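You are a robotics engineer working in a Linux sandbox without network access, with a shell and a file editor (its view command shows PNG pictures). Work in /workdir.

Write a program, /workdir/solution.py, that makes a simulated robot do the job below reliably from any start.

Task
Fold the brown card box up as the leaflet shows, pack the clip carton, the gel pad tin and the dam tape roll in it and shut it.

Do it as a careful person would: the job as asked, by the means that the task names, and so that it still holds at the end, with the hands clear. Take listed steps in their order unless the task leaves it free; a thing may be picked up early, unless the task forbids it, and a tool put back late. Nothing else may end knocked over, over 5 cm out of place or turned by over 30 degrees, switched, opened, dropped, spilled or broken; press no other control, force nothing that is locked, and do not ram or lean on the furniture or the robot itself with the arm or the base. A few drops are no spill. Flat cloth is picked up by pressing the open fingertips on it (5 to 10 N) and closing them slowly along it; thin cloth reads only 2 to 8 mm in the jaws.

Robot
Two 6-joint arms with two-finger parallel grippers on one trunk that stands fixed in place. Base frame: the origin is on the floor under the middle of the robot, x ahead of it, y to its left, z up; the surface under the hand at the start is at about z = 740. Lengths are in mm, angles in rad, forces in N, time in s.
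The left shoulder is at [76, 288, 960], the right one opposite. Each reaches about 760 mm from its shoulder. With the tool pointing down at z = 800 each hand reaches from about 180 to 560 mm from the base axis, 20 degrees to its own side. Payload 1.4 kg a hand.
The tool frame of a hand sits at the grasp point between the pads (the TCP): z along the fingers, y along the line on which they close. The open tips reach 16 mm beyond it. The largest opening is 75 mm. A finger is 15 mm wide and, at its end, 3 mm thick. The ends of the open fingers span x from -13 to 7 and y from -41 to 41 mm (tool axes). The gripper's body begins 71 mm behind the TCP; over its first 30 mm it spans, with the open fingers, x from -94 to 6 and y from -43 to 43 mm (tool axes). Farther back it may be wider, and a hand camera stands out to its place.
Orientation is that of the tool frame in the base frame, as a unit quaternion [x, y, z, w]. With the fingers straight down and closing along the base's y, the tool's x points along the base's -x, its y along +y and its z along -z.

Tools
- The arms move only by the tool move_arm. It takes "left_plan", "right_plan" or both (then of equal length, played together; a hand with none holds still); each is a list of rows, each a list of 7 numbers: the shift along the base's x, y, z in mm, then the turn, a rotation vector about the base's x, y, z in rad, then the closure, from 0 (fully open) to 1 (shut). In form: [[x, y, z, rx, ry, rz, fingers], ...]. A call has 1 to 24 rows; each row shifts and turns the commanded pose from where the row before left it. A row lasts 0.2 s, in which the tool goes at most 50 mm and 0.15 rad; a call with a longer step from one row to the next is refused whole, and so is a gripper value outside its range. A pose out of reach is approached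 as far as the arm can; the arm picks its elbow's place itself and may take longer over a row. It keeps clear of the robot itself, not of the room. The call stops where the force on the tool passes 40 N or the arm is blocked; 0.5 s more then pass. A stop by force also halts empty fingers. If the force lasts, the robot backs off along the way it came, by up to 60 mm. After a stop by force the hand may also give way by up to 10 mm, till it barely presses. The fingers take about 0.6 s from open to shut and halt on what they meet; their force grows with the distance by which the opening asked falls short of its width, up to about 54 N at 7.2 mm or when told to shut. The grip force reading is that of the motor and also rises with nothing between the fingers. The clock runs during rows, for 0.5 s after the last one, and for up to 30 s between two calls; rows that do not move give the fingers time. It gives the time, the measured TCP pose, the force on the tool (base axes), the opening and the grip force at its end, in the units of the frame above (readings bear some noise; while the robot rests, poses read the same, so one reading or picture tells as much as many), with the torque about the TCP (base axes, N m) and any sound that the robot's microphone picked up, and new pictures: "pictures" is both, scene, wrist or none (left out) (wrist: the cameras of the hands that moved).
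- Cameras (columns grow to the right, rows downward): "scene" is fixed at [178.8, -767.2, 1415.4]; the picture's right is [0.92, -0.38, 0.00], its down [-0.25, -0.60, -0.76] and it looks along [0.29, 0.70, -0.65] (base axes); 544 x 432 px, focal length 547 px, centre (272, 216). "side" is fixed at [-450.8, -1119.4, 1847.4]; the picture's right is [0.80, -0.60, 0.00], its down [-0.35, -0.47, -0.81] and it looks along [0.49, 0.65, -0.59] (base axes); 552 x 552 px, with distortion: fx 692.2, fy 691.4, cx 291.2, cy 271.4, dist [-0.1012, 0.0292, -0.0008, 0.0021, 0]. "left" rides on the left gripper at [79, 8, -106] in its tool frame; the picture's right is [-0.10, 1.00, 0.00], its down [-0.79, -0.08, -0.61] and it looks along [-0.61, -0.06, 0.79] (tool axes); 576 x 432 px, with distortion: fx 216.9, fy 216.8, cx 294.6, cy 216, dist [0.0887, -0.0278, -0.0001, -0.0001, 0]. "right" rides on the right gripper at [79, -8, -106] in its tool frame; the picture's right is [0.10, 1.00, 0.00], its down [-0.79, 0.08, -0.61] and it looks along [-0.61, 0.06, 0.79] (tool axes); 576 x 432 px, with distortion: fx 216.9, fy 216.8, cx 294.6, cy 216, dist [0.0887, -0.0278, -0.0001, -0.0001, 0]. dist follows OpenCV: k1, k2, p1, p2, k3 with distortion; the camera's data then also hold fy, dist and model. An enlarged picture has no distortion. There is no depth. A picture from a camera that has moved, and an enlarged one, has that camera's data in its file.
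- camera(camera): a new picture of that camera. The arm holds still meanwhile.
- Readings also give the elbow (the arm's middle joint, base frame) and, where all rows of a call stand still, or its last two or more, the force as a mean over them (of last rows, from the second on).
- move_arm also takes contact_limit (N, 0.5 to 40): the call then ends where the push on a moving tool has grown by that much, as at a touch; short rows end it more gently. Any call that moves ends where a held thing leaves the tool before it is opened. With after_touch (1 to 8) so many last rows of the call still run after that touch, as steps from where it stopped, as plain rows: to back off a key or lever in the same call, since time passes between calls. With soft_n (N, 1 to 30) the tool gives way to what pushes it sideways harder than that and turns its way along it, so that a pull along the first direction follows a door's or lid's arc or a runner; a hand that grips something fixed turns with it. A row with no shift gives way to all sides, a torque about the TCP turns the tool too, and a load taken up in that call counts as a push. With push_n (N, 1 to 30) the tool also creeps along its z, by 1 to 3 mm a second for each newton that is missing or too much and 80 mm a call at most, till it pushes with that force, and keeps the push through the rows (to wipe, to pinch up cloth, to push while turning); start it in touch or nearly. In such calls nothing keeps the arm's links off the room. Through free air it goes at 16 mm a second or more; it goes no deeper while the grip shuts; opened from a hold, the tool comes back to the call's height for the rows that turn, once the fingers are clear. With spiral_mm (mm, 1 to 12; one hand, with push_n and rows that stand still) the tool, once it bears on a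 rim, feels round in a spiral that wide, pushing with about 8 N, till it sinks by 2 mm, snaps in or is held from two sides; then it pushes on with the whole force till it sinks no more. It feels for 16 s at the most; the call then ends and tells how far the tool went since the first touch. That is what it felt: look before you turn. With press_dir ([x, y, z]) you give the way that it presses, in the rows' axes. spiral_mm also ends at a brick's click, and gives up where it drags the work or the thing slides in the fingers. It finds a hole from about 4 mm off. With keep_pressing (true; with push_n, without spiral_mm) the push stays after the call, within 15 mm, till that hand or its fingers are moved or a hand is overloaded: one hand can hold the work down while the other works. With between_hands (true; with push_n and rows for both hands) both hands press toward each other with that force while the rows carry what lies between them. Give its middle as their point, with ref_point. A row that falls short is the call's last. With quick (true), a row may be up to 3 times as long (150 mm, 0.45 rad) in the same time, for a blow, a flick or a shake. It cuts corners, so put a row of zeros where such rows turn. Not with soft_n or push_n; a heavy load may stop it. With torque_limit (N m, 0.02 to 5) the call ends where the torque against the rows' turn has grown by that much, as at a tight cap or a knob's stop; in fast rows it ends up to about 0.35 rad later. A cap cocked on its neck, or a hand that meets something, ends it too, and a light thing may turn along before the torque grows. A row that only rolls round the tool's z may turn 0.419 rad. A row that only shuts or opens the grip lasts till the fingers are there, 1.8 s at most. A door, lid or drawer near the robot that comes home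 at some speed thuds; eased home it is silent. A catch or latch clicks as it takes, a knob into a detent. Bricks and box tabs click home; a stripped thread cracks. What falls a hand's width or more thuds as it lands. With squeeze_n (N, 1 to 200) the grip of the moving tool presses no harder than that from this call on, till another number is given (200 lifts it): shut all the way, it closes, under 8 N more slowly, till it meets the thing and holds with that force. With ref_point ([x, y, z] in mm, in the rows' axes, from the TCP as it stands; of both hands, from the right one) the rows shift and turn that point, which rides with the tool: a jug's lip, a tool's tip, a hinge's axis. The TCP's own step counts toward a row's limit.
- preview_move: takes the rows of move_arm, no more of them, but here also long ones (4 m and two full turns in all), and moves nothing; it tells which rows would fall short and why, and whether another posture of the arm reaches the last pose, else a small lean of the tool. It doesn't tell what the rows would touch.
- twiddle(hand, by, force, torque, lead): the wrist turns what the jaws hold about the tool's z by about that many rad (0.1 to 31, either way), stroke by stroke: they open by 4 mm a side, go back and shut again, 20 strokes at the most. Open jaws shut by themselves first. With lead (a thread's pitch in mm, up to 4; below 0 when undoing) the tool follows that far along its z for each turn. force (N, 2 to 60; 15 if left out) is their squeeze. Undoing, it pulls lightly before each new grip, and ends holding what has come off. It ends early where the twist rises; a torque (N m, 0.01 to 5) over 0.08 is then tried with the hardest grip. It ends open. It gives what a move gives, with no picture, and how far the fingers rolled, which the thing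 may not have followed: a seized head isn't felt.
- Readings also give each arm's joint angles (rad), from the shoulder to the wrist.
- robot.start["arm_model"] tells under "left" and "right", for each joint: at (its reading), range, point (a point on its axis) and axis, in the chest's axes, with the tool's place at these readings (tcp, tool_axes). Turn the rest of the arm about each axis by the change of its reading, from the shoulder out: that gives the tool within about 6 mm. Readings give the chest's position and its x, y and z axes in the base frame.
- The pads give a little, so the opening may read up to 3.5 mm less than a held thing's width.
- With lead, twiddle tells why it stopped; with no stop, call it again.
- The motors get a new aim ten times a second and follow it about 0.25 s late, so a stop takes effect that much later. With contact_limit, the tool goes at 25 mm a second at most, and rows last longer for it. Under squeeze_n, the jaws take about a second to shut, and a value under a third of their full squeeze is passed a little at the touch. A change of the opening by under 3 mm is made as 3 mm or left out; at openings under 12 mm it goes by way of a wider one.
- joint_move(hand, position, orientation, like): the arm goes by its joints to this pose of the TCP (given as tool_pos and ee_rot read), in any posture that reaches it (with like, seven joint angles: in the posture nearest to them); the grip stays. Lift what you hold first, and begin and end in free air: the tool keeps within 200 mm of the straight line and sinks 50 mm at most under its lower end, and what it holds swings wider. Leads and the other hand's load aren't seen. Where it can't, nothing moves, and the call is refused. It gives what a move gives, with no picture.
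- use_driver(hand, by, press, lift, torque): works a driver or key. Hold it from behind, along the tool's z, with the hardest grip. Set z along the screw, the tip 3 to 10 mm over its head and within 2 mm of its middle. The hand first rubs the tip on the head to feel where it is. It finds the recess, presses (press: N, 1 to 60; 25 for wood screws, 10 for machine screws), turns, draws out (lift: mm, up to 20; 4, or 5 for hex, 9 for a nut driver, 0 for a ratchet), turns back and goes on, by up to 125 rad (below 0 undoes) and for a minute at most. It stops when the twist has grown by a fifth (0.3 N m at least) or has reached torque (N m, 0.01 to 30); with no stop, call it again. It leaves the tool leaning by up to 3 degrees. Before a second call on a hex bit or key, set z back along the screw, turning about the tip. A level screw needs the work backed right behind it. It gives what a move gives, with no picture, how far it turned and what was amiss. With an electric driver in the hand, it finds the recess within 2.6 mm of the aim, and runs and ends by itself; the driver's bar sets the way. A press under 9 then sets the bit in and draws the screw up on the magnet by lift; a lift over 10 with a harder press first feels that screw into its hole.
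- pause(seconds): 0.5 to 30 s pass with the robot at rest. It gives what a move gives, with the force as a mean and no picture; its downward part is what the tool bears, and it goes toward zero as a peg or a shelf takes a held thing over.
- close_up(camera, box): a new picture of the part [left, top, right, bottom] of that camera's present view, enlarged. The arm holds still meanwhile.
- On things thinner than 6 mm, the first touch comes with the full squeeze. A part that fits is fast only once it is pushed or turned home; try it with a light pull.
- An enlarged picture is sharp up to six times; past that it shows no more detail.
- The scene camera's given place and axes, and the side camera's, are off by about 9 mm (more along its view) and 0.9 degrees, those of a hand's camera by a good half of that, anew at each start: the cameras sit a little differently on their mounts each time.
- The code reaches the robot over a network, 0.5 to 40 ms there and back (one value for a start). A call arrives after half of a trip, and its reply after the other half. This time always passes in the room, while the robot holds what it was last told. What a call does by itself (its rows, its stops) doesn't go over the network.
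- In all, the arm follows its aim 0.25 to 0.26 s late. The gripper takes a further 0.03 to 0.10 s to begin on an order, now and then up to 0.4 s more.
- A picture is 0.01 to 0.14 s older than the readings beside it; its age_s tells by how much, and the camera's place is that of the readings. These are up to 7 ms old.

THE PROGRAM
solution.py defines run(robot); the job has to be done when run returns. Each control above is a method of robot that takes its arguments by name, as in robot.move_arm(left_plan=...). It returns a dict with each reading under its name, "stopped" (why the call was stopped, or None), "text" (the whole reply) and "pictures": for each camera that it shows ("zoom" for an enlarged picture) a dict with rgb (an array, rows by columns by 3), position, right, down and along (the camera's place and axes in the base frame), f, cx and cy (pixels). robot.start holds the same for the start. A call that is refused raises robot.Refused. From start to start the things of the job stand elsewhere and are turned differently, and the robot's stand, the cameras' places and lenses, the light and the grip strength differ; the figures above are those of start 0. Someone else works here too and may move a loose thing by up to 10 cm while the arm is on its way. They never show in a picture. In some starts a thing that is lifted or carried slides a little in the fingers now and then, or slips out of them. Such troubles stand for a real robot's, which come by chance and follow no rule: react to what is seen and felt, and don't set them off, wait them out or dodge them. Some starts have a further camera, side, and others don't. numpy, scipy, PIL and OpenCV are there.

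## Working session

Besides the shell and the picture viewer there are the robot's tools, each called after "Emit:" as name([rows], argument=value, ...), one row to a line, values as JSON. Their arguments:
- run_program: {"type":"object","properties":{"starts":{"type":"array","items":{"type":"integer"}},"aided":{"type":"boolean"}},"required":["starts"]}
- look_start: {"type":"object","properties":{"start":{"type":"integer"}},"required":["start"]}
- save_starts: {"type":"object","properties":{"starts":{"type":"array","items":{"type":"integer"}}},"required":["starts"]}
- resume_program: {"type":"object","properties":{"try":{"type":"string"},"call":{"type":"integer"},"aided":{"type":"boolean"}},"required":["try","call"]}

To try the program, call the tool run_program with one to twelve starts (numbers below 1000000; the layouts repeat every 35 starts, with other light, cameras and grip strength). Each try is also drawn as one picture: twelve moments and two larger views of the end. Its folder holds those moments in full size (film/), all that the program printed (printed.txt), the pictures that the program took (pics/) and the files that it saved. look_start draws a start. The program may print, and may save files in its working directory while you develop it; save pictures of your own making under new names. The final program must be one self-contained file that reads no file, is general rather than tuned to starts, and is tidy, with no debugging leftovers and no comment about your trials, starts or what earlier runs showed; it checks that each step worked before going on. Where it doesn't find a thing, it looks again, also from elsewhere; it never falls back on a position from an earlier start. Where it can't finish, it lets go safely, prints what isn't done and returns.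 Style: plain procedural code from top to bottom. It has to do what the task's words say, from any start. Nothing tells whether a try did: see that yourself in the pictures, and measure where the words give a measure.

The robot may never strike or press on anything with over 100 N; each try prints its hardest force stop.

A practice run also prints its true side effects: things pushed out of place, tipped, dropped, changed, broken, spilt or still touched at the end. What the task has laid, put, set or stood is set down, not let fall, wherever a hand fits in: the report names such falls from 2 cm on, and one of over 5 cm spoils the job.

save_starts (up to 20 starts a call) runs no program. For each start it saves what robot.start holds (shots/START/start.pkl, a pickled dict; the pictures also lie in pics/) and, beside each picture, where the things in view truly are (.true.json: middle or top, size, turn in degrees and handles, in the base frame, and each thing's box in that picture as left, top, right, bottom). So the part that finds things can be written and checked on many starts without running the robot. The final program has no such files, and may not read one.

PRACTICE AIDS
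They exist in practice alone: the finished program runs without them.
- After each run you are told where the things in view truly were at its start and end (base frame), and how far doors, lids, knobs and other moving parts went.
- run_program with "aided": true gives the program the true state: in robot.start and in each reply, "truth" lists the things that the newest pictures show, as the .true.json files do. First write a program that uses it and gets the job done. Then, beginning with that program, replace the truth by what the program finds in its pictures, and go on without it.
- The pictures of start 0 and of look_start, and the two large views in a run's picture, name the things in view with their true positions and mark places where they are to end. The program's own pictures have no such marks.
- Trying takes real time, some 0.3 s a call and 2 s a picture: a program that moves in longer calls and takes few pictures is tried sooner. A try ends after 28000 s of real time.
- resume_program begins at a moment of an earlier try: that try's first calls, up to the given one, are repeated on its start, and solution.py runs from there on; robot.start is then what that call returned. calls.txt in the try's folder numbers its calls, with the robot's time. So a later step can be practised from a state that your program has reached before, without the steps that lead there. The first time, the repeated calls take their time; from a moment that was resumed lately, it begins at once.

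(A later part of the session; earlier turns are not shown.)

```bash
cd /workdir && cat q5.py
```

```text
# ---------------------------------------------------------------- moving the box about

MIDDLE = vec(0, 56, 0)  # of the flat blank
SLIDE_POINTS = ([vec(x, y, 0) for y in (-140, -95, -40, 10, 50, 95, 150, 210) for x in (-60, 0, 60)]
                + [vec(x, y, 0) for x in (-112, 112) for y in (-40, 40)])  # where a fingertip may bear on it


def on_the_way(place, part):
    """The box so far along its way to a place (x, y, turn)."""
    box = S['box']
    first, last = box['p'] + box['R'] @ MIDDLE, vec(*place[:2], TABLE + 1.5) + about(UP, place[2]) @ MIDDLE
    R = about(UP, part * wrap(place[2] - heading(box['R'][:, 0]))) @ box['R']
    return dict(box, p=first + (last - first) * part - R @ MIDDLE, R=R)


def lies_at(place, reach, turn):
    off = place_of_box(S['box']) - place
    return np.linalg.norm(off[:2]) < reach and abs(wrap(off[2])) < turn


def sliding(point, place, part):
    """Where a fingertip on a point of the flat blank is, so far along the blank's way to a place."""
    box = on_the_way(place, part)
    return box['p'] + box['R'] @ point + 3 * UP


def slide_holds(hand, place, share):
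    """How a fingertip can draw the blank for a share of its way: a mark, the point, the axes, the path, the balls."""
    s, holds = SIDE[hand], []
    turns = tool(0, -20, 25 * s), tool(-50 * s, -10, 20 * s), tool(-60 * s, 5, 15 * s), tool(-40 * s, -25, 35 * s)
    for point in SLIDE_POINTS:
        path = np.array([sliding(point, place, part) for part in np.linspace(0, share, 4)])
        if path[:, 0].min() > S['edge'] + 15:
            best, R = best_of((min(ease(hand, p - R @ TIP, R) for p in path), R) for R in turns)
            holds.append((best, point, R, path, np.array([balls(p - R @ TIP, R) for p in path])))
    return holds


def plan_slide(place):
    """The share of the blank's way that one hold of both hands allows, with each hand's point and axes."""
    for share in (1, 0.7, 0.5, 0.3):
        lefts, rights = (slide_holds(h, place, share) for h in HANDS)
        pairs = [(min(a[0], b[0], gap_between(a[4], b[4]).min() / 50, np.linalg.norm(a[1] - b[1]) / 200,
                      (a[3] - b[3])[:, 1].min() / 60), a, b) for a in lefts for b in rights]
        mark, left, right = best_of(pairs, [0] * 3)
        if mark > 0.5:
            return share, dict(left=left[1], right=right[1]), dict(left=left[2], right=right[2])
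    raise Trouble('the blank lies out of the reach of both hands')


def slide_blank(place):
    """Draw the flat blank towards a place with a fingertip of each hand, as far as one hold allows."""
    def spot(hand, part):
        return sliding(point[hand], place, part * share)

    share, point, axes = plan_slide(place)
    travel({h: way(spot(h, 0) + 10 * UP, axes[h], 1, at=TIP) for h in HANDS})
    move({h: [way(spot(h, 0)), way(force=-10 * UP)] for h in HANDS}, speed=40)
    pull = {h: 5 * unit(spot(h, 1) - spot(h, 0.9)) - 10 * UP for h in HANDS}
    move({h: [way(spot(h, part), force=pull[h]) for part in np.linspace(0, 1, 9)[1:]] for h in HANDS}, speed=80)
    for _ in range(3):
        miss = {h: (spot(h, 1) - place_of(h)) * [1, 1, 0] for h in HANDS}
        if max(map(np.linalg.norm, miss.values())) < 4:
            break
        move({h: way(force=S['arm'][h]['force'] + np.clip(0.3 * miss[h], -3, 3)) for h in HANDS})
    left, right = (place_of(h) for h in HANDS)
    turn = wrap(heading(left - right) - heading(point['left'] - point['right']))
    middle = (left + right - about(UP, turn) @ (point['left'] + point['right'])) / 2
    S['box'] = dict(flat_box(*middle[:2], turn), angles=S['box']['angles'])
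    move({h: [way(force=np.zeros(3)), way(*eased(h, place_of(h) + 80 * UP, axes[h]))] for h in HANDS})


def grip_card(hand, least=0.8):
    """Shut a hand, and check that there is card in it."""
    move({hand: way(grip=1)}, hold=4, squeeze_n=200)
    if not least < read_width(hand) < least + 8:
        raise Trouble(f'the {hand} hand missed the card')


def side_holds():
    """The poses, in the box's own axes, in which a hand has room to take a raised side wall."""
    box = S['box']
    edges = (outline_points(box) - box['p']) @ box['R']
    walls = [x for x, name in ((-87, 'left side'), (87, 'right side')) if angle(name) > 70]
    holds = [(vec(x, y, 30), tool(bulge, 0, lean))
             for x in walls for y in (-25, 0, 25) for bulge in (90, -90) for lean in range(-45, 46, 15)]
    return [(p, R) for p, R in holds if clearance(p, R, 34, edges[np.abs(edges[:, 0] - p[0]) > 9]) > 6]


def shift_by_side(place):
    """Take the box by a side wall and slide it towards a place, as far as one hold allows."""
    def rating(hand, point, R):
        return min(ease(hand, t + T @ point, T @ R) for t, T in checks) - 1.5 * (1 + R[2, 2]) - abs(point[1]) / 150

    holds = side_holds()
    for share in (1, 0.7, 0.5, 0.3):
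        boxes = [on_the_way(place, part) for part in np.linspace(0, share, 7)]
        checks = [(b['p'], b['R']) for b in boxes] + [(b['p'] + 110 * UP, b['R']) for b in (boxes[0], boxes[-1])]
        mark, hand, point, R = best_of([(rating(h, *hold), h, *hold) for h in HANDS for hold in holds], [0] * 4)
        if mark > 0.5:
            break
    else:
        raise Trouble('the box is out of reach')
    (p, turn), *poses = [(b['p'] + b['R'] @ point, b['R'] @ R) for b in boxes]
    travel({OTHER[hand]: parked(OTHER[hand]),
            hand: [way(p - 60 * turn[:, 2], turn, closure(34), at=np.zeros(3)), way(p)]})
    grip_card(hand)
    move({hand: [way(*pose, force=-2.5 * UP) for pose in poses]}, speed=100, turn=0.5)
    S['box'] = boxes[-1]
    let_go(hand, 26)


def on_front(box):
    """The pose in which the right hand holds the front wall. It leans less than a tilted tray."""
    p = pose_on(box, 'base', vec(24, -65.5, 35), np.eye(3))[0]
    return p, box['R'] @ about([-1, 0, 0], 0.6 * box['angles'][0]) @ tool(0, -42)


def follow_holder():
    """The tray is where the hand that holds it has got to."""
    shift = place_of('right', np.zeros(3)) - on_front(S['box'])[0]
    S['box'] = dict(S['box'], p=S['box']['p'] + shift * [1, 1, 0])


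def hold_front(place):
    """The right hand takes the tray by its front wall, sets it level, slides it to a place and holds it down there."""
    box, tilted = S['box'], bool(angle('base') > 3)
    if 'right' not in S['busy']:
        p, R = on_front(box)
        travel({'right': way(p - 45 * R[:, 2], R, closure(44), at=np.zeros(3))})
        settle('right', within=2)
        move({'right': way(p)}, speed=60)
        grip_card('right', 5)
        S['busy'].add('right')
    level = [way(*on_front(changed(box, base=tilt))) for tilt in np.linspace(angle('base'), 0, 5)[1:]] * tilted
    S['box'] = changed(on_the_way(place, 1), base=0, back_wall=angle('back wall') - 5 * tilted)
    move({'right': level + [way(force=-3 * UP), way(*on_front(S['box'])), way(force=-12 * UP)]}, speed=80, turn=0.5)
    follow_holder()


def shift_by_front(place):
    hold_front(place)
    let_go('right')


# ---------------------------------------------------------------- moves about a crease

def work_at(name):
    """Take a panel's crease as the origin of `local`. Gives the hand on that panel's side, then the other."""
    _, point, axis, _ = PANELS[name]
    along = S['box']['R'] @ [*axis, 0]
    out = np.cross(UP, along)
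    along = along * np.sign(along[0])
    S['origin'], S['axes'] = S['box']['p'] + S['box']['R'] @ [*point, 0], np.column_stack([out, along, UP])
    return ('left', 'right') if out[1] > 0 else ('right', 'left')


def local(p=None, R=None, grip=None, force=None, at=None):
    """A way point in the crease's axes: out along the flat panel, along the crease away from the robot, and up."""
    axes = S['axes']
    mirror = vec(1, np.sign(np.linalg.det(axes)), 1)
    return way(None if p is None else S['origin'] + axes @ p, None if R is None else axes @ R * mirror, grip,
               None if force is None else axes @ force, None if at is None else at * mirror)


def local_place(hand):
    return (place_of(hand, S['arm'][hand]['at']) - S['origin']) @ S['axes']


def polar(radius, degrees, along=0):
    return vec(radius * np.cos(np.radians(degrees)), along, radius * np.sin(np.radians(degrees)))


def pad_corner(R, opening):
    """In the tool's axes, the lowest point of the pad's end on the finger that lies inside the crease."""
    return vec(6 * np.clip(-R[2, 0] / 0.1, -1, 1), -np.sign(R[0, 1]) * opening / 2, 16)


def hold_down(hand, place, opening):
    """Press the card onto the table with both fingertips."""
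    travel({hand: local(place + 12 * UP, tool(0, -40), closure(opening), at=TIP)})
    move({hand: [local(place + 4 * UP), local(force=-18 * UP)]}, speed=40)


def let_set():
    """Keep a crease bent for a while, so that it springs back less."""
    act('pause', seconds=7)


# ---------------------------------------------------------------- the sides and their ears

def pry_up(name):
    """Raise a flat side wall's edge: one fingertip bears just inside the crease, the other nips the edge and lifts."""
    hand = work_at(name)[0]
    R, opening, spot = tool(90, 4, -18), 62.5, vec(-7.5, 25, 1.5)
    travel({hand: local(spot + 7.5 * UP, R, closure(opening), at=pad_corner(R, opening))})
    settle(hand)
    move({hand: [local(spot), local(force=-20 * UP)]}, speed=30)
    move({hand: local(grip=1)}, hold=6, squeeze_n=12)
    move({hand: local(spot, tool(90, -38, -18), at=pad_corner(R, read_width(hand)))}, turn=0.4, hold=12)
    move({hand: local(spot, tool(90, -22, -18))}, turn=0.4)
    move({hand: local(spot, grip=closure(70), at=pad_corner(R, 70), force=-3 * UP) | dict(seconds=0.8)}, squeeze_n=200)
    S['box'] = changed(S['box'], **{name: 17})
    lift_off(hand)


def push_over(name):
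    """Get a fingertip under a raised side wall and bend it far over, while the other hand holds the base down."""
    def pushing(degrees, force):
        radius, lean = 49.5 * np.interp(degrees, [30, 110], [0.77, 0.68]), np.interp(degrees, [50, 160], [50, 15])
        return local(polar(radius, degrees - 7, 25), tool(90, lean), force=polar(force, degrees + 90))

    (hand, holder), top, force = work_at(name), 150, 2.5
    travel({hand: local([61.5, 25, 8], tool(90, 50), 1, at=TIP)})
    hold_down(holder, vec(-112, 25, 0), 20)
    move({hand: [pushing(degrees, np.interp(degrees, [20, 60], [0, force])) for degrees in (17, 32, 47, 62)]}, speed=40)
    for aim in (80, 100, 120, 136, top, top, top):
        move({hand: pushing(aim, force + 0.3)}, speed=40)
        short = aim - 7 - heading(local_place(hand)[::2])
        force = np.clip(force + 0.15 * short, 1, 10)
        if aim == top and abs(short) < 3:
            break
    let_set()
    move({hand: [pushing(degrees, 0) for degrees in np.linspace(top, 80, 5)] + [local([60, 25, 90])]}, speed=60)
    S['box'] = changed(S['box'], **{name: 83})
    lift_off(holder)


def fold_ear(name):
    """Take an ear by its faces and turn it well past the right angle, while the other hand holds the blank down."""
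    def turned(degrees, R):
        return pose_on(changed(box, **{name: degrees, side: max(angle(side), 88)}), name, point, R)

    s, end = np.sign(PANELS[name][3][0])
    hand, holder = work_at('back wall' if end > 0 else 'front wall')
    box, side, point, now, top, options = S['box'], PANELS[name][0], vec(126 * s, 114 * end, 0), angle(name), 154, []
    for face in (1, -1):
        for lean in (0, -12, 12, -24, 24):
            for first in (0, 8, 16):
                R = about(UP, lean) @ frame([-s, 0, 0], [0, 0, face])
                poses = [turned(degrees, R) for degrees in np.linspace(now + first, top, 10)]
                mark = min(ease(hand, p + lift * UP, turn) for p, turn in poses for lift in (0, 70))
                options.append((mark - first / 100 - abs(lean) / 100, R, first, poses))
    _, R, first, ((_, turn), *poses) = best_of(options)
    p = pose_on(changed(box, **{name: now + first}), name, point, R)[0]
    hold_down(holder, vec(-215, 25, 0), 60)
    travel({hand: [way(p + 50 * UP, turn, closure(44), at=np.zeros(3)), way(p)]})
    settle(hand)
    grip_card(hand)
    move({hand: [way(*pose) for pose in poses]}, turn=0.6, hold=3)
    let_set()
    move({hand: [way(*turned(degrees, R)) for degrees in np.linspace(top, 94, 5)[1:]]}, turn=0.6)
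    S['box'] = changed(box, **{name: 90})
    let_go(hand, 24, 50)
    lift_off(holder)


# ---------------------------------------------------------------- the front wall

SLIPS = 5  # how often the springy inner wall may snap away from the fingers in one move


def fork(x, z, lean, opening, inward, down):
    """The way point of a hand astride the front wall, by its inner fingertip, pressing inwards and down."""
    R = tool(90, lean)
    return local([x, 0, z], R, closure(opening), vec(-inward, 0, -down), vec(0, -np.sign(R[0, 1]) * opening / 2, 16))


def press_along(hand, forks, gain):
    """Take a hand through some forks, adding to their inward and downward forces as it falls short."""
    extra = np.zeros(2)
    for x, z, lean, opening, *push in forks:
        move({hand: fork(x, z, lean, opening, *(push + extra))}, speed=30, slipping=SLIPS)
        extra = np.clip(extra + np.multiply(gain, local_place(hand)[::2] - [x, z]), -5, 4)


def raise_front(hand, holder, bent):
    """Take hold of the box by a side wall, and raise the front wall against the ears.

    A flat wall is lifted off the table with the box, so that a finger gets under it. One whose top is bent over
    already is raised by the outer finger."""
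    def on_side(degrees, box=S['box']):
        R = about([0, -1, 0], 90) @ tool(-90, 0, 30)
        return pose_on(changed(box, left_side=degrees), 'left side', vec(-112.5, 24, 0), R)

    side = min(angle('left side'), 82)
    p, R = on_side(side)
    travel({hand: fork(25, 80, 55, 56, 0, 0) if bent else fork(118, 13, 50, 0, 0, 0),
            holder: [way(p - 75 * R[:, 2], R, closure(36), at=np.zeros(3)), way(p)]})
    settle(holder)
    grip_card(holder)
    if bent:
        *path, last = (fork(3, 65, 55, 56, 1.5, -1), fork(-10, 66, 48, 48, 2.5, -1), fork(-18, 64, 42, 43, 3, -0.5),
                       fork(-30, 59.5, 33, 36, 4, 0))
    else:
        lifted = changed(dict(S['box'], p=S['box']['p'] + 14 * UP), base=6)
        move({holder: way(*on_side(side, lifted), force=UP)}, speed=60)
        move({hand: fork(94, 13, 50, 0, 0, 0)}, speed=60)
        *path, last = (fork(83, 30, 50, 0, 1, -1), fork(66, 48, 50, 0, 1, -1), fork(42, 61, 50, 0, 1.5, -1),
                       fork(21, 65, 50, 0, 2, -0.5), fork(0, 64, 48, 0, 3.5, 0))
    move({holder: [way(p, R), way(force=-14 * UP)]}, speed=40)
    move({hand: path}, speed=40)
    move({holder: way(*on_side(90.5))})
    move({hand: last}, speed=30)
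    felt = (place_of(hand, last['at']) - last['p']) @ S['axes'][:, 0] - 2
    S['origin'] = S['origin'] + np.clip(felt, -6, 4) * S['axes'][:, 0]


def curl_inner_wall(hand, bent):
    """Roll the inner wall over the ears and down into the box.

    The inner finger draws along it as it presses, so that the wall's top bends first. It then eases the front wall off
    the free side, which the top can so press upright by its ear."""
    if bent:
        press_along(hand, [(-27, 48, 22, 32, 3, 3), (-24, 38, 16, 30, 2, 4)], (0, 0.3))
    else:
        press_along(hand, [(-5, 71, 45, 18, 3.5, 0.3), (-12, 70, 43, 24, 4.5, 3), (-19, 65, 35, 31, 3.5, 3.5),
                           (-25, 59, 27, 35, 2.5, 4)], (0.3, 0.3))
        x = local_place(hand)[0]
        press_along(hand, [(x + 9, 55, 22, 12 - x, -1, 3.5), (x + 8, 48, 17, 12 - x, -1, 3.5),
                           (x + 7, 39, 14, 9 - x, -0.5, 3.5)], (0, 0.3))
        let_set()
    press_along(hand, [(-22, 28, 14, 29, 1, 3.5), (-21, 18, 10, 25, 2, 3.5), (-19, 13, 0, 21, 2.5, 3)], (0, 0.3))
    if local_place(hand)[2] > 28:
        raise Trouble('the inner wall did not go down')


def pinch_walls(hand):
    """Close the jaws on both walls and rock them.

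    Leaning out lifts the tabs over the base to their slots, and leaning in pushes them down there until they click."""
    shut = dict(grip=1)
    move({hand: fork(-7, 13, 0, 8, 2, 2) | shut}, hold=7, slipping=SLIPS)
    if read_width(hand) < 5:
        raise Trouble('the jaws did not get both walls')
    for lean, down in (5, 0), (0, 4), (-6, 8), (-12, 10), (0, 4), (9, 0), (0, 4), (-8, 10), (-16, 14):
        if S['clicks'] < 2:
            move({hand: fork(-7, 17 - down / 2, lean, 8, 1.5, down) | shut}, hold=3, slipping=SLIPS)
    move({hand: [way(force=np.zeros(3), grip=closure(14), seconds=0.6), fork(-10, 18, 0, 14, 0, 0)]}, slipping=SLIPS)


def roll_front(name):
    """Raise the front wall and roll it over the ears, while the other hand holds the box."""
    hand, holder = work_at(name)
    bent = angle('wall top') + angle('inner wall') > 45
    raise_front(hand, holder, bent)
    curl_inner_wall(hand, bent)
    pinch_walls(hand)
    S['box'] = changed(S['box'], front_wall=90, wall_top=78, inner_wall=101, left_side=90, right_side=90,
                       left_front_ear=90, right_front_ear=90)
    let_go(hand, 30, 90)
    let_go(holder, 30, 80)


def press_tabs(name):
    """Press on the rolled wall's top until its tabs have clicked into the base."""
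    hand = work_at(name)[0]
    travel({hand: local([-3.5, 0, 56], tool(160), 1, at=TIP)})
    settle(hand)
    move({hand: local([-3.5, 0, 50])}, speed=20)
    for force in (8, 15, 22, 26):
        move({hand: way(force=-force * UP)}, hold=4)
        if S['clicks'] >= 2 and force > 20:
            S['locked'], S['box'] = True, changed(S['box'], front_wall=90, wall_top=90, inner_wall=90)
            break
    lift_off(hand)


# ---------------------------------------------------------------- the back wall and the lid's wings and flap

def raise_back(name):
    """Bend the back wall square to the base: the lid is held flat while the tray is rocked up onto the wall."""
    def pushing(degrees, force, radius=146):
        lean = np.interp(degrees, [0, 90], [-58, -34])
        return local(polar(radius, 164 - degrees), tool(90, lean), 1, polar(-force, 170 - degrees), TIP)

    holder, hand = work_at(name)
    travel({holder: local([64, 0, 12], tool(180, 40), closure(20), at=TIP), hand: pushing(0, 0, 156)})
    move({holder: [local([64, 0, 4]), local(force=-18 * UP)]}, speed=40)
    move({hand: [pushing(0, 0), pushing(0, 4)]}, speed=30)
    move({hand: [pushing(degrees, 5) for degrees in np.linspace(5, 92, 13)]}, speed=60)
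    let_set()
    move({hand: [pushing(degrees, 3) for degrees in np.linspace(85, 48, 6)] + [pushing(46, 0, 180)]}, speed=60)
    S['box'] = changed(S['box'], base=38, back_wall=38)
    lift_off(holder)


def take_from_end(p, R, opening):
    """The left hand takes a part of the raised lid by its faces."""
    travel({'left': way(p - 45 * R[:, 2], R, closure(opening), at=np.zeros(3))})
    settle('left', within=2)
    move({'left': way(p)}, speed=60)
    grip_card('left')


def fold_wing(name):
    """Take a wing from the lid's end and turn it well past the right angle, while the tray is held."""
    def turned(degrees):
        part = np.clip((degrees - first) / 90, 0, 1)
        return pose_on(changed(box, back_wall=wall + 12 * part, lid=lid + 8 * part, **{name: degrees}), name, point, R)

    box, s, top = S['box'], np.sign(PANELS[name][3][0][0]), 153
    point, R = vec(116 * s, 220, 0), about(UP, -10 * s) @ frame([0, -1, 0], [0, 0, -s])
    wall, lid, now = angle('back wall'), angle('lid'), angle(name)
    first = max(now, 25) if s < 0 else now
    take_from_end(turned(now)[0], turned(first)[1], 56)
    move({'left': [way(*turned(degrees)) for degrees in np.linspace(first, top, 12)]}, turn=0.6)
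    let_set()
    S['box'] = changed(box, **{name: 90})
    back = [turned(degrees) for degrees in np.linspace(top, 94, 5)[1:]] + [pose_on(S['box'], name, point, R)]
    move({'left': [way(*pose) for pose in back]}, turn=0.6)
    let_go('left', 30)
    follow_holder()


def fold_flap(name):
    """Take the flap and turn it over while the lid is lowered onto the table, which bears the strain."""
    def turned(part, flap):
        return way(*pose_on(changed(box, base=wall * part, lid=lid + (15 - lid) * part, lid_flap=flap), name, point, R))

    box, top = S['box'], 112
    point, R = vec(0, 278, 0), about(UP, 30) @ frame([0, -1, 0], [0, 0, -1])
    wall, lid, now = angle('back wall'), angle('lid'), angle(name)
    first, *rest = [turned(part, now + (top - now) * part) for part in np.linspace(0, 1, 10)]
    take_from_end(first['p'], first['R'], 50)
    move({'left': rest}, speed=80, turn=0.5)
    let_set()
    move({'left': [turned(part, top * (0.6 + 0.4 * part)) for part in np.linspace(1, 0, 7)[1:]]}, speed=80, turn=0.5)
    S['box'] = changed(box, lid_flap=0.6 * top)
    let_go('left', 30)


# ---------------------------------------------------------------- shutting the lid

def behind_lid(wall, lid, force=None):
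    """The way point of a hand with one fingertip on the lid and the other behind the back wall."""
    tip = polar(49.3, wall) + polar(58, wall + lid) + polar(2, wall + lid - 90)
    across = tip - polar(36, wall) - polar(2.5, wall - 90)
    R, opening = tool(90, min(66, 180 - heading(across[::2]))), np.linalg.norm(across) * (wall > 60)
    return local(tip + [0, 66, 0], R, closure(opening), force, vec(0, np.sign(R[2, 1]) * opening / 2, 16))


def astride_flap(lid, flap, off=0, force=None):
    """The way point of a hand with one fingertip on the flap, or `off` it, and the other on the lid."""
    crease = polar(49.3, 90) + polar(127.9, 90 + lid, 54)
    tip = crease + polar(30, 90 + lid + flap) + polar(2 + off, lid + flap)
    across = crease - polar(18, 90 + lid) + polar(2, lid) - tip
    R, opening = tool(90, -heading(across[::2]), -14), np.linalg.norm(across)
    return local(tip, R, closure(opening), force, vec(0, -np.sign(R[0, 1]) * opening / 2, 16))


def lower_lid(behind, ahead):
    """One hand bends the back wall and the lid over, while the other holds the box down. Gives the force it takes."""
    start = behind_lid(50, 0) | dict(p=local([170, 66, 55])['p'])
    travel({ahead: local([-100, 87, 58], tool(90, -50), 1, at=TIP), behind: start})
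    settle(ahead, behind)
    move({ahead: [local([-100, 87, 49]), local(force=-9 * UP)]}, speed=30)
    stages = (38, 0, 0), (55, 0, 0.3), (72, 2, 0.8), (90, 6, 1.5)
    move({behind: [behind_lid(wall, lid, polar(push, wall + lid + 90)) for wall, lid, push in stages]}, speed=60)
    force = 2.5
    for lid in (20, 34, 48, 59, 59, 59):
        aim = behind_lid(90, lid, polar(force, 190 + lid))
        move({behind: aim}, speed=40)
        short = (aim['p'] - place_of(behind, aim['at'])) @ S['axes'] @ polar(1, 180 + lid)
        if lid == 59 and abs(short) < 1.5:
            break
        force = np.clip(force + 0.25 * short, 1, 7)
    move({behind: local(force=force * vec(-0.3, 0, -1))})
    return force


def tuck_flap(behind, ahead, force):
    """The hand ahead bends the flap under and leads it in behind the front wall, while the other keeps the lid down."""
    flap, parts = angle('lid flap'), np.linspace(0, 1, 4)
    over = astride_flap(58, flap, 8)
    round_lid = [local(p) for p in ([-106, 87, 58], [-175, 87, 75], [-180, 54, 140])]
    move({ahead: [local(force=np.zeros(3)), *round_lid, over | dict(p=over['p'] + 40 * UP)]}, speed=100)
    move({ahead: over}, speed=50)
    move({ahead: [astride_flap(59, flap + (112 - flap) * part, 0, vec(3.8, 0, -0.5) * part) for part in parts],
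          behind: [local(force=vec(-0.3 * force - 2.4 * part, 0, -force)) for part in parts]}, speed=30, hold=3)
    move({ahead: [astride_flap(lid, 112, 0, vec(3.8, 0, -1.5)) for lid in (67, 74)],
          behind: [behind_lid(90, lid) for lid in (66, 74)]}, speed=20, hold=3)
    for down in (3, 5, 7):
        if local_place(ahead)[2] > 60:
            move({ahead: local(force=vec(3.8, 0, -down))}, hold=3)
    if local_place(ahead)[2] > 62:
        raise Trouble('the flap does not go into the box')


def press_lid(behind, ahead):
    """Press the lid down until it is flush with the walls."""
    move({behind: local(force=vec(-1.5, 0, -4))})
    move({ahead: [local(force=np.zeros(3)), local([-165, 54, 90]), local([-150, 0, 125])]}, speed=60)
    move({ahead: local([-124, 0, 100], tool(90), closure(16), at=TIP)})
    move({ahead: local([-124, 0, 66])}, speed=80)
    move({ahead: local([-124, 0, 50], force=-6 * UP), behind: behind_lid(90, 89, vec(-1, 0, -2))}, speed=20)
    for force in (10, 14):
        if local_place(ahead)[2] > 52:
            move({ahead: way(force=-force * UP)})
    let_set()


def shut_lid(name):
    """Bring the lid over with its wings inside the side walls, tuck its flap in and press it home."""
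    behind, ahead = work_at(PANELS[name][0])
    tuck_flap(behind, ahead, lower_lid(behind, ahead))
    press_lid(behind, ahead)
    S['box'] = changed(S['box'], back_wall=88, lid=92, lid_flap=88, left_lid_wing=90, right_lid_wing=90)
    move({ahead: [local(force=np.zeros(3)), local([-150, 0, 130])],
          behind: [local(force=np.zeros(3)), local([10, 66, 90])]})
```

```bash
cd /workdir && cat q6.py
```

```text
# ---------------------------------------------------------------- carrying the things

PACKED = {'clip carton': (46, 2), 'gel pad tin': (-8, 26), 'dam tape roll': (-45, -20)}  # places on the box's base
SQUEEZE = 14
GRASP = 20  # the TCP's height over a held thing's underside


def obstacles(name):
    """Points on the raised parts of the box and on the other things."""
    points = outline_points(S['box'])
    others = [thing_points(other, spot) for other, spot in S['things'].items() if other != name]
    return np.vstack([points[points[:, 2] > TABLE + 8], *others])


def hovering(R):
    """From a hold to where the hand waits and looks: back along fingers that point at the robot, else straight up."""
    return 75 * (-R[:, 2] if R[0, 2] < 0 else UP)


def holds_at(hand, name, spot, lean, opening, points):
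    """The turns of the hand that can hold a thing at a spot, each with a mark for its reach and its room.

    A spot's turn may be left open."""
    p, options = spot[:3] + GRASP * UP, []
    for turn in np.arange(-180, 180, 15) if is_round(name) or np.isnan(spot[3]) else spot[3] + vec(0, 180):
        R = about(UP, turn) @ tool(0, *lean)
        reach = min(ease(hand, p + lift, R) for lift in (0, 20 * UP, hovering(R)))
        if reach > 0.2:
            options.append((min(reach, clearance(p, R, opening, points) / 6), turn, R))
    return options


def route(hand, name, first, last):
    """Way points for a held thing between two poses of the TCP, as low as the box and the other things allow."""
    points, options = obstacles(name), []
    far = points[:, 0].max() + 70
    for corners in ([], [(far, first[0][1]), (far, last[0][1])]):
        corners = np.array([first[0][:2], *corners, last[0][:2]])
        lengths = np.r_[0, np.cumsum(np.linalg.norm(np.diff(corners, axis=0), axis=1) + 1e-6)]
        parts, poses = np.linspace(0, 1, int(lengths[-1] / 30) + 6), []
        for part, (_, turned) in zip(parts, between(hand, *[(p + R @ TIP, R) for p, R in (first, last)], parts)):
            R = about(UP, heading(turned[:, 1]) - heading(first[1][:, 1])) @ first[1]
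            p = vec(*(np.interp(part * lengths[-1], lengths, corners[:, i]) for i in (0, 1)), TABLE + GRASP + 18)
            under = points[np.linalg.norm(points[:, :2] - p[:2], axis=1) < SIZES[name][0] / 2 + 25, 2]
            p[2] = max(p[2], under.max(initial=0) + GRASP + 14)
            while clearance(p, R, SIZES[name][1], points) < 12:
                p[2] += 8
            poses.append((p, R))
        heights = [p[2] for p, _ in poses]
        poses = [(vec(*p[:2], max(heights[max(i - 1, 0):i + 2])), R) for i, (p, R) in enumerate(poses)]
        if all(ease(hand, *pose) > 0.1 for pose in poses):
            options.append((-max(heights) - lengths[-1] / 20, [way(*pose) for pose in poses]))
    return best_of(options, (0, None))[1]


def plan_carry(name, goal):
    """The hand that suits best, and its axes at the start and at the goal. None where there is no way."""
    spot, points, options = S['things'][name], obstacles(name), []
    for lean in [(out, across) for across in (0, -8, 8, -16, 16) for out in (0, 15, -15, 30, -30, -42)]:
        for hand in HANDS:
            firsts = holds_at(hand, name, spot, lean, SIZES[name][1] + 16, points)
            lasts = holds_at(hand, name, goal, lean, SIZES[name][1] + 5, points) if firsts else []
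            options += [(min(a[0], b[0]) - abs(lean[0]) / 100 - abs(lean[1]) / 30 - abs(wrap(a[1] - b[1])) / 600,
                         hand, a[2], b[2]) for a in firsts for b in lasts]
        if best_of(options, [0])[0] > 0.75:
            break
    for mark, hand, first, last in sorted(options, key=lambda option: -option[0])[:40:2]:
        if mark > -0.6 and route(hand, name, (spot[:3] + GRASP * UP, first), (goal[:3] + GRASP * UP, last)):
            return hand, first, last
    return None


def look_down(hand, name):
    """Look at a thing from the hand over it. Gives by how many mm and degrees it lies off its last known spot."""
    spot = S['things'][name]
    match, seen = spot_thing(name, in_base(hand_view(hand, call('camera', camera=hand)['pictures'][hand])))
    if match < 0.5:
        raise Trouble(f'the {name} is not where it was')
    S['things'][name] = seen
    return np.linalg.norm(seen[:2] - spot[:2]), 0 if is_round(name) else wrap(2 * (seen[3] - spot[3])) / 2


def hover_over(name, goal):
    """Bring an open hand just over a thing, following it by eye as the hand comes down. Gives the plan to carry it."""
    def over(part, opening):
        return way(S['things'][name][:3] + GRASP * UP + part * hovering(first), first, closure(opening), at=np.zeros(3))

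    for _ in range(5):
        plan = plan_carry(name, goal)
        if plan is None:
            raise Trouble(f'no hand can carry the {name}')
        hand, first, last = plan
        travel({OTHER[hand]: parked(OTHER[hand]), hand: over(1, 75)}, hold=3)
        off, twist = look_down(hand, name)
        if off < 12 and abs(twist) < 8:
            first = about(UP, twist) @ first
            move({hand: over(0.4, SIZES[name][1] + 18)})
            settle(hand, within=1.5)
            off, twist = look_down(hand, name)
            if off < 6 and abs(twist) < 8:
                return hand, first, last
    raise Trouble(f'the {name} does not stay in its place')


def lay_flat(hand, name):
    """Tip over a thing that stands on its edge between the fingers, to the side where it has more room."""
    def room(end):
        return min(np.linalg.norm(obstacles(name)[:, :2] - end[:2], axis=1).min(), end[0] - S['edge'])

    p, across = S['arm'][hand]['p'] + 34 * UP, S['arm'][hand]['R'][:, 1] * [1, 1, 0]
    push = [way(p), way(max(p + 48 * across, p - 48 * across, key=room))]
    move({hand: [way(grip=closure(60), seconds=0.8), way(seconds=0.4), *push]}, speed=50, squeeze_n=200)


def carry(name, goal):
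    """Pick a thing up and set it down at a spot. Where the way is cut short, the thing is taken back."""
    _, width, height = SIZES[name]
    hand, first, last = hover_over(name, goal)
    p, end = S['things'][name][:3] + GRASP * UP, goal[:3] + GRASP * UP
    move({hand: way(p)}, speed=60)
    move({hand: way(grip=1)}, hold=6, squeeze_n=SQUEEZE)
    if abs(read_width(hand) - height) < 5:
        lay_flat(hand, name)
        raise Trouble(f'the {name} stood on its edge')
    if not width - 8 < read_width(hand) < width + 3:
        raise Trouble(f'the hand missed the {name}')
    path = route(hand, name, (p, first), (end, last))
    if path is None:
        raise Trouble(f'there is no way for the {name}')
    try:
        move({hand: path + [way(end + 28 * UP, last)]}, speed=120)
        settle(hand)
        move({hand: [way(end), way(force=-1.5 * UP)]}, speed=40)
        if place_of(hand, np.zeros(3))[2] > end[2] + 14:
            raise Trouble(f'the {name} does not go down')
    except Trouble:
        if read_width(hand) > width - 8:
            travel({hand: way(p, first, at=np.zeros(3))}, speed=100)
        raise
    S['things'][name] = vec(*goal[:3], heading(last[:, 1]) - 90)
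    release = [way(force=np.zeros(3)), way(grip=closure(width + 6), seconds=0.8), way(seconds=0.6)]
    move({hand: release + [way(end + 70 * UP)]}, speed=80, squeeze_n=200)


def drag(name, goal):
    """Draw a thing that no hand can take some way towards a goal, with the shut fingertips on its top."""
    spot, points, options = S['things'][name], obstacles(name), []
    shift = (goal[:3] - spot[:3]) * [1, 1, 0]
    first = spot[:3] + SIZES[name][2] * UP - 6 * unit(shift)  # behind its middle, so that it doesn't tip
    last = first + shift * min(90 / np.linalg.norm(shift), 1)
    leans = (0, 0), (15, 0), (-15, 0), (30, 0), (-30, 0), (0, 30), (0, 45), (0, 60)
    for R in [about(UP, turn) @ tool(0, *lean) for turn in range(-180, 180, 15) for lean in leans]:
        room = min(clearance(p - R @ TIP, R, 0, points) for p in (first, last)) / 6
        for hand in HANDS:
            mark = min(room, *(ease(hand, p - R @ TIP, R) for p in (first + 0.4 * hovering(R), first, last)))
            if mark > 0.1:
                options.append((mark - R[2, 2], hand, R))
    if not options:
        raise Trouble(f'no hand reaches the {name}')
    _, hand, R = best_of(options)
    travel({OTHER[hand]: parked(OTHER[hand]), hand: way(first + 0.4 * hovering(R), R, 1, at=TIP)})
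    move({hand: [way(first), way(force=-6 * UP)]}, speed=40)
    move({hand: way(last, force=3 * unit(shift) - 6 * UP)}, speed=60)
    move({hand: [way(force=np.zeros(3)), way(last + 0.4 * hovering(R))]}, speed=80)


def in_the_way(spot, place):
    """Whether a thing at this spot would be where the box is worked on, or where it passes on its way to a place."""
    swept = np.vstack([outline_points(on_the_way(place, part))[::3] for part in np.linspace(0, 1, 12)])
    return -385 < spot[1] < 330 or np.linalg.norm(swept[:, :2] - spot[:2], axis=1).min() < 65


def set_aside(name, place):
    """Carry a thing to the nearest free spot beside the working room, or else draw it nearer to the hands."""
    here, others = S['things'][name], [spot for other, spot in S['things'].items() if other != name]
    spots = [vec(x, y, TABLE, np.nan) for x in np.arange(max(S['edge'] + 60, 300), 580, 35)
             for y in (-410, -450, -490, 350, 400, 450, 490)]
    spots = [spot for spot in spots
             if not in_the_way(spot, place) and all(np.linalg.norm(spot[:2] - other[:2]) > 100 for other in others)]
    for spot in sorted(spots, key=lambda spot: np.linalg.norm(spot[:2] - here[:2]) + abs(spot[0] - 420))[:8]:
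        if plan_carry(name, spot):
            carry(name, spot)
            return
    drag(name, vec(430, np.clip(here[1], -450, 450), TABLE))


def packed_spot(name):
    box = S['box']
    return vec(*(box['p'] + box['R'] @ [*PACKED[name], 1.5]), heading(box['R'][:, 1]))


def put_in(name):
    """Carry a thing to its place in the box. Where no hand can, get it to where one can."""
    goal = packed_spot(name)
    if plan_carry(name, goal):
        carry(name, goal)
    elif is_in_box(S['things'][name]):
        drag(name, goal)
    else:
        set_aside(name, place_for('lid'))


def is_packed(name, spare):
    """Whether a thing lies at its place in the box, clear of where wings and flap go in, give or take `spare`."""
    x, y, _ = ((thing_points(name, S['things'][name]) - S['box']['p']) @ S['box']['R']).T
    off = np.hypot(*(vec(x.mean(), y.mean()) - PACKED[name]))
    return off < 14 + 4 * spare and np.abs(x).max() < 80 + spare and -57 - spare < y.min() and y.max() < 66 + spare


# ---------------------------------------------------------------- trying and checking

# Where the box lies for each part of the work (x, y, turn), and how far at least behind the table's edge.
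PLACES = {'sides': (338, 0, -90, None), 'ears': (358, 0, 0, None), 'walls': (365, 0, 0, 95),
          'left wing': (440, -150, 5, None), 'right wing': (400, -120, 20, None), 'lid': (375, -30, 0, 60)}


def place_for(work):
    x, y, turn, room = PLACES[work]
    return vec(x if room is None else max(x, S['edge'] + room), y, turn)


def safely(step, *arguments):
    """Do a step, and draw back if it goes wrong. Tells whether it ran to its end."""
    try:
        step(*arguments)
    except (Trouble, S['robot'].Refused) as trouble:
        print(f'Drawing back: {trouble}')
        back_off()
        return False
    return True


def attempt(step, *arguments):
    """Try a step, then look at the box."""
    safely(step, *arguments)
    if not safely(observe, step, arguments[0]):
        observe(step, arguments[0])


def clear_table(place):
    """Set aside each thing that is in the way of the box, until it is seen to be out of it."""
    find_things(*SIZES)
    for name in SIZES:
        for _ in range(5):
            if not in_the_way(S['things'][name], place):
                break
            safely(set_aside, name, place)
            S['cams'] = look_from(POSTS[0])
            find_things(*SIZES)
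        else:
            raise Trouble(f'the {name} is in the way')
    observe(set_aside, None)


def bring_box(place, reach=18, turn=6):
    """Move the box until it is seen to lie level at a place (x, y, turn)."""
    for _ in range(12):
        if lies_at(place, reach, turn) and angle('base') < 8:
            return
        if angle('back wall') > 20:
            attempt(shift_by_front, place)
        else:
            attempt(shift_by_side if max(angle('left side'), angle('right side')) > 70 else slide_blank, place)
    raise Trouble('the box could not be brought to its working place')


def fold(step, name, least, place):
    """Repeat a step, with the box at its place, until the panel is seen to stand at the least angle."""
    for _ in range(4):
        if angle(name) >= least:
            return
        if step is fold_wing:
            attempt(hold_front, place)
        else:
            bring_box(place)
        if step is not fold_wing or S['busy']:
            attempt(step, name)
    if angle(name) < least:
        raise Trouble(f'the {name} is not folded')


# ---------------------------------------------------------------- the job

def make_room():
    calibrate()
    clear_table(place_for('sides'))
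    bring_box(place_for('sides'), 12, 5)
    recheck_calibration()


def fold_sides():
    for name in ('left side', 'right side'):
        fold(pry_up, name, 11, place_for('sides'))
        fold(push_over, name, 76, place_for('sides'))


def fold_ears():
    for name in ('left back ear', 'right back ear', 'left front ear', 'right front ear'):
        fold(fold_ear, name, 83, place_for('ears'))


def fold_front():
    for _ in range(5):
        bring_box(place_for('walls'))
        attempt(roll_front, 'front wall')
        if angle('front wall') > 80:
            bring_box(place_for('walls'))
            attempt(press_tabs, 'front wall')
        if S['locked']:
            return
    if angle('front wall') < 80:
        raise Trouble('the front wall does not stay up')
    print('The front wall stands, but its tabs were not heard to click.')


def fold_lid():
    fold(raise_back, 'back wall', 25, place_for('walls'))
    fold(fold_wing, 'left lid wing', 82, place_for('left wing'))
    fold(fold_wing, 'right lid wing', 82, place_for('right wing'))
    attempt(shift_by_front, place_for('lid'))
    fold(fold_flap, 'lid flap', 55, place_for('lid'))


def pack():
    """Carry one thing after the other into the box, until all are seen to lie in it."""
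    tries = dict.fromkeys(SIZES, 0)
    while True:
        bring_box(place_for('lid'))
        for name in SIZES:
            find_things(name)
            if not is_packed(name, 6 * max(tries[name] - 1, 0)):
                break
        else:
            return
        if tries[name] == 5:
            raise Trouble(f'the {name} is not packed')
        tries[name] += 1
        attempt(put_in, name)


def shut_box():
    fold(shut_lid, 'lid', 86, place_for('lid'))


JOB = [('making room for the box', make_room),
       ('folding the sides up', fold_sides),
       ('folding the ears in', fold_ears),
       ('rolling the front wall', fold_front),
       ('folding the back wall, the wings and the flap', fold_lid),
       ('packing', pack),
       ('shutting the lid', shut_box)]


def begin(robot):
    """Set up what the program knows."""
    S.clear()
    S.update(
        robot=robot,
        reply=robot.start,  # the latest readings
        arm={h: dict(grip=0.0, at=TIP, lag=LAG) for h in HANDS},  # what each arm aims at and is commanded to
        busy=set(),  # the hands that keep hold of the box from one step to the next
        cal={h: np.zeros(17) for h in HANDS},  # each arm's calibration
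        scene=np.zeros(6),  # by how much the scene camera is off
        views=[],  # what the hand cameras have seen of the flat blank
        spots=[],  # the places in which it lay meanwhile
        tips={h: [] for h in HANDS},  # where they have seen their own fingertips
        cams=[],  # the cameras with their latest pictures
        edge=None,  # the x of the table's front edge
        box=flat_box(400, 0, 0),  # the state of the box; a stand-in until the box is found
        things={},  # each thing's spot
        origin=None, axes=None,  # of the crease that is worked on
        clicks=0, locked=False)  # how many clicks have been heard, and whether the front wall's tabs are home
    pictures = robot.start['pictures']
    S['lens'] = {h: hand_view(h, pictures[h]) for h in HANDS} | dict(scene=pictures['scene'])  # the cameras as given
    for h in HANDS:
        adopt(h)


def run(robot):
    begin(robot)
    for i, (_, part) in enumerate(JOB):
        try:
            part()
        except Exception as trouble:  # whatever it is, the hands have to let go
            print(f'Giving up: {trouble}. Not done:', ', '.join(words for words, _ in JOB[i:]))
            back_off()
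            break
    else:
        print('The box is folded, packed and shut.')
    safely(travel, {h: parked(h) for h in HANDS})
```

```bash
cd /workdir && cat q8.py; sed -n 1,22p runs/119_start342/log.txt | cut -c1-200; ls runs/119_start342/pics | head -50 | tr '\n' ' '
```

```text
# ---------------------------------------------------------------- seeing the things

SIZES = {'clip carton': (70, 45, 21), 'gel pad tin': (51, 51, 19), 'dam tape roll': (54, 54, 18)}
SURE = 0.72  # a match that needs no second look


def is_round(name):
    return SIZES[name][0] == SIZES[name][1]


def is_in_box(spot):
    return encloses(PANELS['base'][3], *((spot[:3] - S['box']['p']) @ S['box']['R'])[:2])


def thing_points(name, spot):
    """Points round the lower and the upper rim of a thing at a spot (x, y, z of its underside, turn)."""
    length, width, height = SIZES[name]
    ring = np.array([about(UP, degrees)[:2, 0] for degrees in range(0, 360, 15)])
    if not is_round(name):
        ring /= np.abs(ring).max(1, keepdims=True)
    ring = ring * [length / 2, width / 2]
    return np.vstack([np.c_[ring, np.full(len(ring), z)] for z in (0, height)]) @ about(UP, spot[3]).T + spot[:3]


def thing_mask(name, cam):
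    """1 where a picture has the thing's colour. The tin is blue, the tape black, the carton yellow or a pale glare."""
    smooth = cv2.GaussianBlur(cam['rgb'].astype(np.float32), (0, 0), 0.6)
    (red, green, blue), top = np.moveaxis(smooth, 2, 0), smooth.max(2)
    if name == 'gel pad tin':
        return np.float32(blue - red > 0.28 * (top + 15))
    if name == 'dam tape roll':
        return np.float32((top < 0.5 * np.percentile(top, 70)) & (np.abs(brownness(cam['rgb'])) < 0.25))
    yellow = np.uint8(np.minimum(red, green) - blue - 1.2 * np.abs(red - green) > 0.17 * (top + 15))
    gain = smooth / np.median(smooth[top > np.percentile(top, 40)], 0)
    glare = (green > 235) | (gain[..., 1] > 1.1) & (gain[..., 0] - gain[..., 2] > 0.12) & (green > 0.83 * red)
    patches = cv2.connectedComponents(np.uint8(glare) & ~yellow)[1]
    areas = np.bincount(patches.ravel()) * ((cam['position'][2] - TABLE - SIZES[name][2]) / cam['focal'][0]) ** 2
    glare &= (areas[patches] < 5000) & np.isin(patches, patches[cv2.dilate(yellow, np.ones((7, 7))) > 0])
    return np.float32(cv2.morphologyEx(yellow | glare, cv2.MORPH_CLOSE, np.ones((3, 3))))


def thing_template(name, turn, x, y):
    """Weights for the points (x, y) round a thing's middle: above 0 where it has its colour, below 0 next to that."""
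    length, width, _ = SIZES[name]
    u, v = np.tensordot(about(UP, -turn)[:2, :2], [x, y], 1)
    beyond = np.hypot(u, v) - width / 2 if is_round(name) else np.maximum(abs(u) - length / 2, abs(v) - width / 2)
    bands = [(-11, -2, 1), (4, 14, -0.8), (-18, -13, -0.6)] if name == 'dam tape roll' else [(-99, -2, 1), (5, 14, -1)]
    parts = [((beyond > low) & (beyond < high), weight) for low, high, weight in bands]
    return np.float32(sum(weight * part / part.sum() for part, weight in parts))


def search_thing(name, cam, mask):
    """The best match (up to 1) for a thing on the table in one picture, and its spot."""
    step, half, options = 2, 26, []
    image, seen = top_view(cam, mask, TABLE + SIZES[name][2] * (1 if name == 'dam tape roll' else 0.5), step)
    image = np.pad(image * seen, half)
    x, y = np.meshgrid(*[np.arange(-half, half + 1) * step] * 2, indexing='ij')
    for turn in [0] if is_round(name) else range(0, 180, 15):
        score = cv2.matchTemplate(image, thing_template(name, turn, x, y), cv2.TM_CCORR)
        score[:int(S['edge'] / step)] = score[380:] = score[:, :65] = score[:, -65:] = -1
        i, j = np.unravel_index(score.argmax(), score.shape)
        options.append((score[i, j], vec(i * step, j * step - 700, TABLE, turn)))
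    return best_of(options)


def fit_thing(name, cam, mask, spot):
    """Shift and turn a thing until its outline holds as much of its colour as can be. Gives that share and its spot."""
    def outline(spot):
        hull = cv2.convexHull(np.int32((project(cam, thing_points(name, spot)) - low) * 64 - 8))
        return cv2.fillConvexPoly(np.zeros(patch.shape, np.uint8), hull, 1, shift=4)

    pixels = project(cam, thing_points(name, spot))
    low, high = (np.int32(np.clip(corner, 0, cam['size'])) for corner in (pixels.min(0) - 30, pixels.max(0) + 30))
    patch = cv2.resize(mask[low[1]:high[1], low[0]:high[0]], None, fx=4, fy=4)
    for size in (4, 4, 2, 2, 1, 1, 0.5):
        for step in [vec(1, 0, 0, 0), vec(0, 1, 0, 0)] + [vec(0, 0, 0, 2)] * (not is_round(name)):
            spots = [spot + step * size * k for k in (0, -1, 1)]
            spot = max(spots, key=lambda spot: ((patch - 0.5) * outline(spot)).sum())
    return (patch * outline(spot)).sum() / max(outline(spot).sum(), 1) * in_picture(cam, pixels, 0).mean(), spot


def spot_thing(name, cam):
    """How surely (up to 1) a picture shows a thing, and its spot. The steeper a view, the more it counts."""
    mask = thing_mask(name, cam)
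    match, spot = search_thing(name, cam, mask)
    if match < 0.3:
        return 0, spot
    spot[2] += 3 * is_in_box(spot)
    share, spot = fit_thing(name, cam, mask, spot)
    if not is_round(name):  # seen aslant it looks about square, so it may lie crosswise
        other = fit_thing(name, cam, mask, spot + [0, 0, 0, 90])
        if other[0] > share + 0.05:
            share, spot = other
    hole = 0.15 if name == 'dam tape roll' else 0
    return min(match + 0.15, share + hole) - 0.3 * (1 - unit(cam['position'] - spot[:3])[2]), spot


def find_things(*names):
    """Find things in the latest pictures. For those that don't show well, look again from one post after the other."""
    best = dict.fromkeys(names, (0, None))
    for post in (None, *POSTS):
        if post:
            S['cams'] = look_from(post)
        for name in names:
            if best[name][0] < SURE:
                best[name] = best_of([best[name], *(spot_thing(name, cam) for cam in S['cams'])])
        if all(match >= SURE for match, _ in best.values()):
            break
    for name, (match, spot) in best.items():
        if match < 0.42:
            raise Trouble(f'the {name} is not to be seen')
        S['things'][name] = spot
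off [-0.1 -0.2  0. ] 0.13 scene [2.3 1.1 4.4] [-0.4 -0.6  0. ] views 12
edge 276 box [array([448.8,  90. , -55.6])]
  found #1 +0 carton [ 580. -179.  740.   79.] err 0 -1 0; tin [ 367.5 -178.   740.     0. ] err -1 0 0; roll [483.5 366.  740.    0. ] err 1 0 0
> 21 set_aside clip carton t 95
  hover #2 0.82 carton [ 580.5 -178.   740.    79. ] err 1 0 0
  hover #3 0.74 carton [ 583.5 -166.5  740.    79. ] err 4 12 0
  hover #4 0.75 carton [ 582.  -178.5  740.    78. ] err 2 -0 -1
  hover #5 0.84 carton [ 581. -178.  740.   78.] err 1 0 -1
  hover #6 0.73 carton [ 583.  -164.5  740.    82. ] err 3 14 3
  hover #7 0.98 carton [ 581.  -180.5  740.    79. ] err 1 -2 0
  hover #8 0.84 carton [ 582.  -174.5  740.    79. ] err 2 4 0
  hover #9 0.67 carton [ 584.  -166.5  740.    79. ] err 4 12 0
Drawing back: the clip carton does not stay in its place
  found #10 +0 carton [ 580. -179.  740.   79.] err 0 -1 0; tin [ 367.5 -178.   740.     0. ] err -1 0 0; roll [483.5 366.  740.    0. ] err 1 0 0
> 53 set_aside clip carton t 184
  hover #11 0.84 carton [ 581.  -177.5  740.    79. ] err 1 1 0
  hover #12 0.74 carton [ 583.5 -170.5  740.    79. ] err 4 8 0
  hover #13 0.96 carton [ 581.  -177.5  740.    79. ] err 1 1 0
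  hover #14 0.88 carton [ 582.5 -181.   740.    76. ] err 3 -3 -3
   grasp [(45.7, 13.4)]
  found #15 +0 carton [ 444. -414.  740.   73.] err 1 -5 -1; tin [ 367.5 -178.   740.     0. ] err -1 0 0; roll [483.5 366.  740.    0. ] err 1 0 0
> 75 set_aside gel pad tin t 241
000_left.json 000_left.png 000_right.json 000_right.png 000_scene.json 000_scene.png 000_side.json 000_side.png 001_left.json 001_left.png 001_right.json 001_right.png 001_scene.json 001_scene.png 002_left.json 002_left.png 006_left.json 006_left.png 007_left.json 007_left.png 011_left.json 011_left.png 014_left.json 014_left.png 015_left.json 015_left.png 019_right.json 019_right.png 023_right.json 023_right.png 024_right.json 024_right.png 026_right.json 026_right.png 028_right.json 028_right.png 030_right.json 030_right.png 034_left.json 034_left.png 034_right.json 034_right.png 034_scene.json 034_scene.png 035_zoom.json 035_zoom.png 038_right.json 038_right.png 045_right.json 045_right.png 
```

```bash
cd /workdir && cat > t43.py <<'E'
import sys,glob,cv2,numpy as np,os
d=sys.argv[1]; ims=[]
for n in sys.argv[2:]:
    im=cv2.imread(f'runs/{d}/pics/{n}.png'); im=cv2.resize(im,(576,432))
    cv2.putText(im,n,(3,14),0,.5,(0,0,255),1); ims.append(im)
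while len(ims)%3: ims.append(np.zeros_like(ims[0]))
cv2.imwrite('pics/s.png',np.vstack([np.hstack(ims[i:i+3]) for i in range(0,len(ims),3)]))
E
ls runs/119_start342/pics/*.png | sed -n 20,40p | xargs -n1 basename | tr '\n' ' '; python t43.py 119_start342 038_right 045_right $(ls runs/119_start342/pics/*right.png | xargs -n1 basename | sed 's/.png//' | awk -F_ '$1>45 && $1<66' | head -4)
```

```text
034_left.png 034_right.png 034_scene.png 035_zoom.png 038_right.png 045_right.png 048_right.png 051_right.png 054_right.png 058_right.png 062_right.png 069_right.png 074_left.png 074_right.png 074_scene.png 077_right.png 083_right.png 086_right.png 088_right.png 099_left.png 099_right.png 
```

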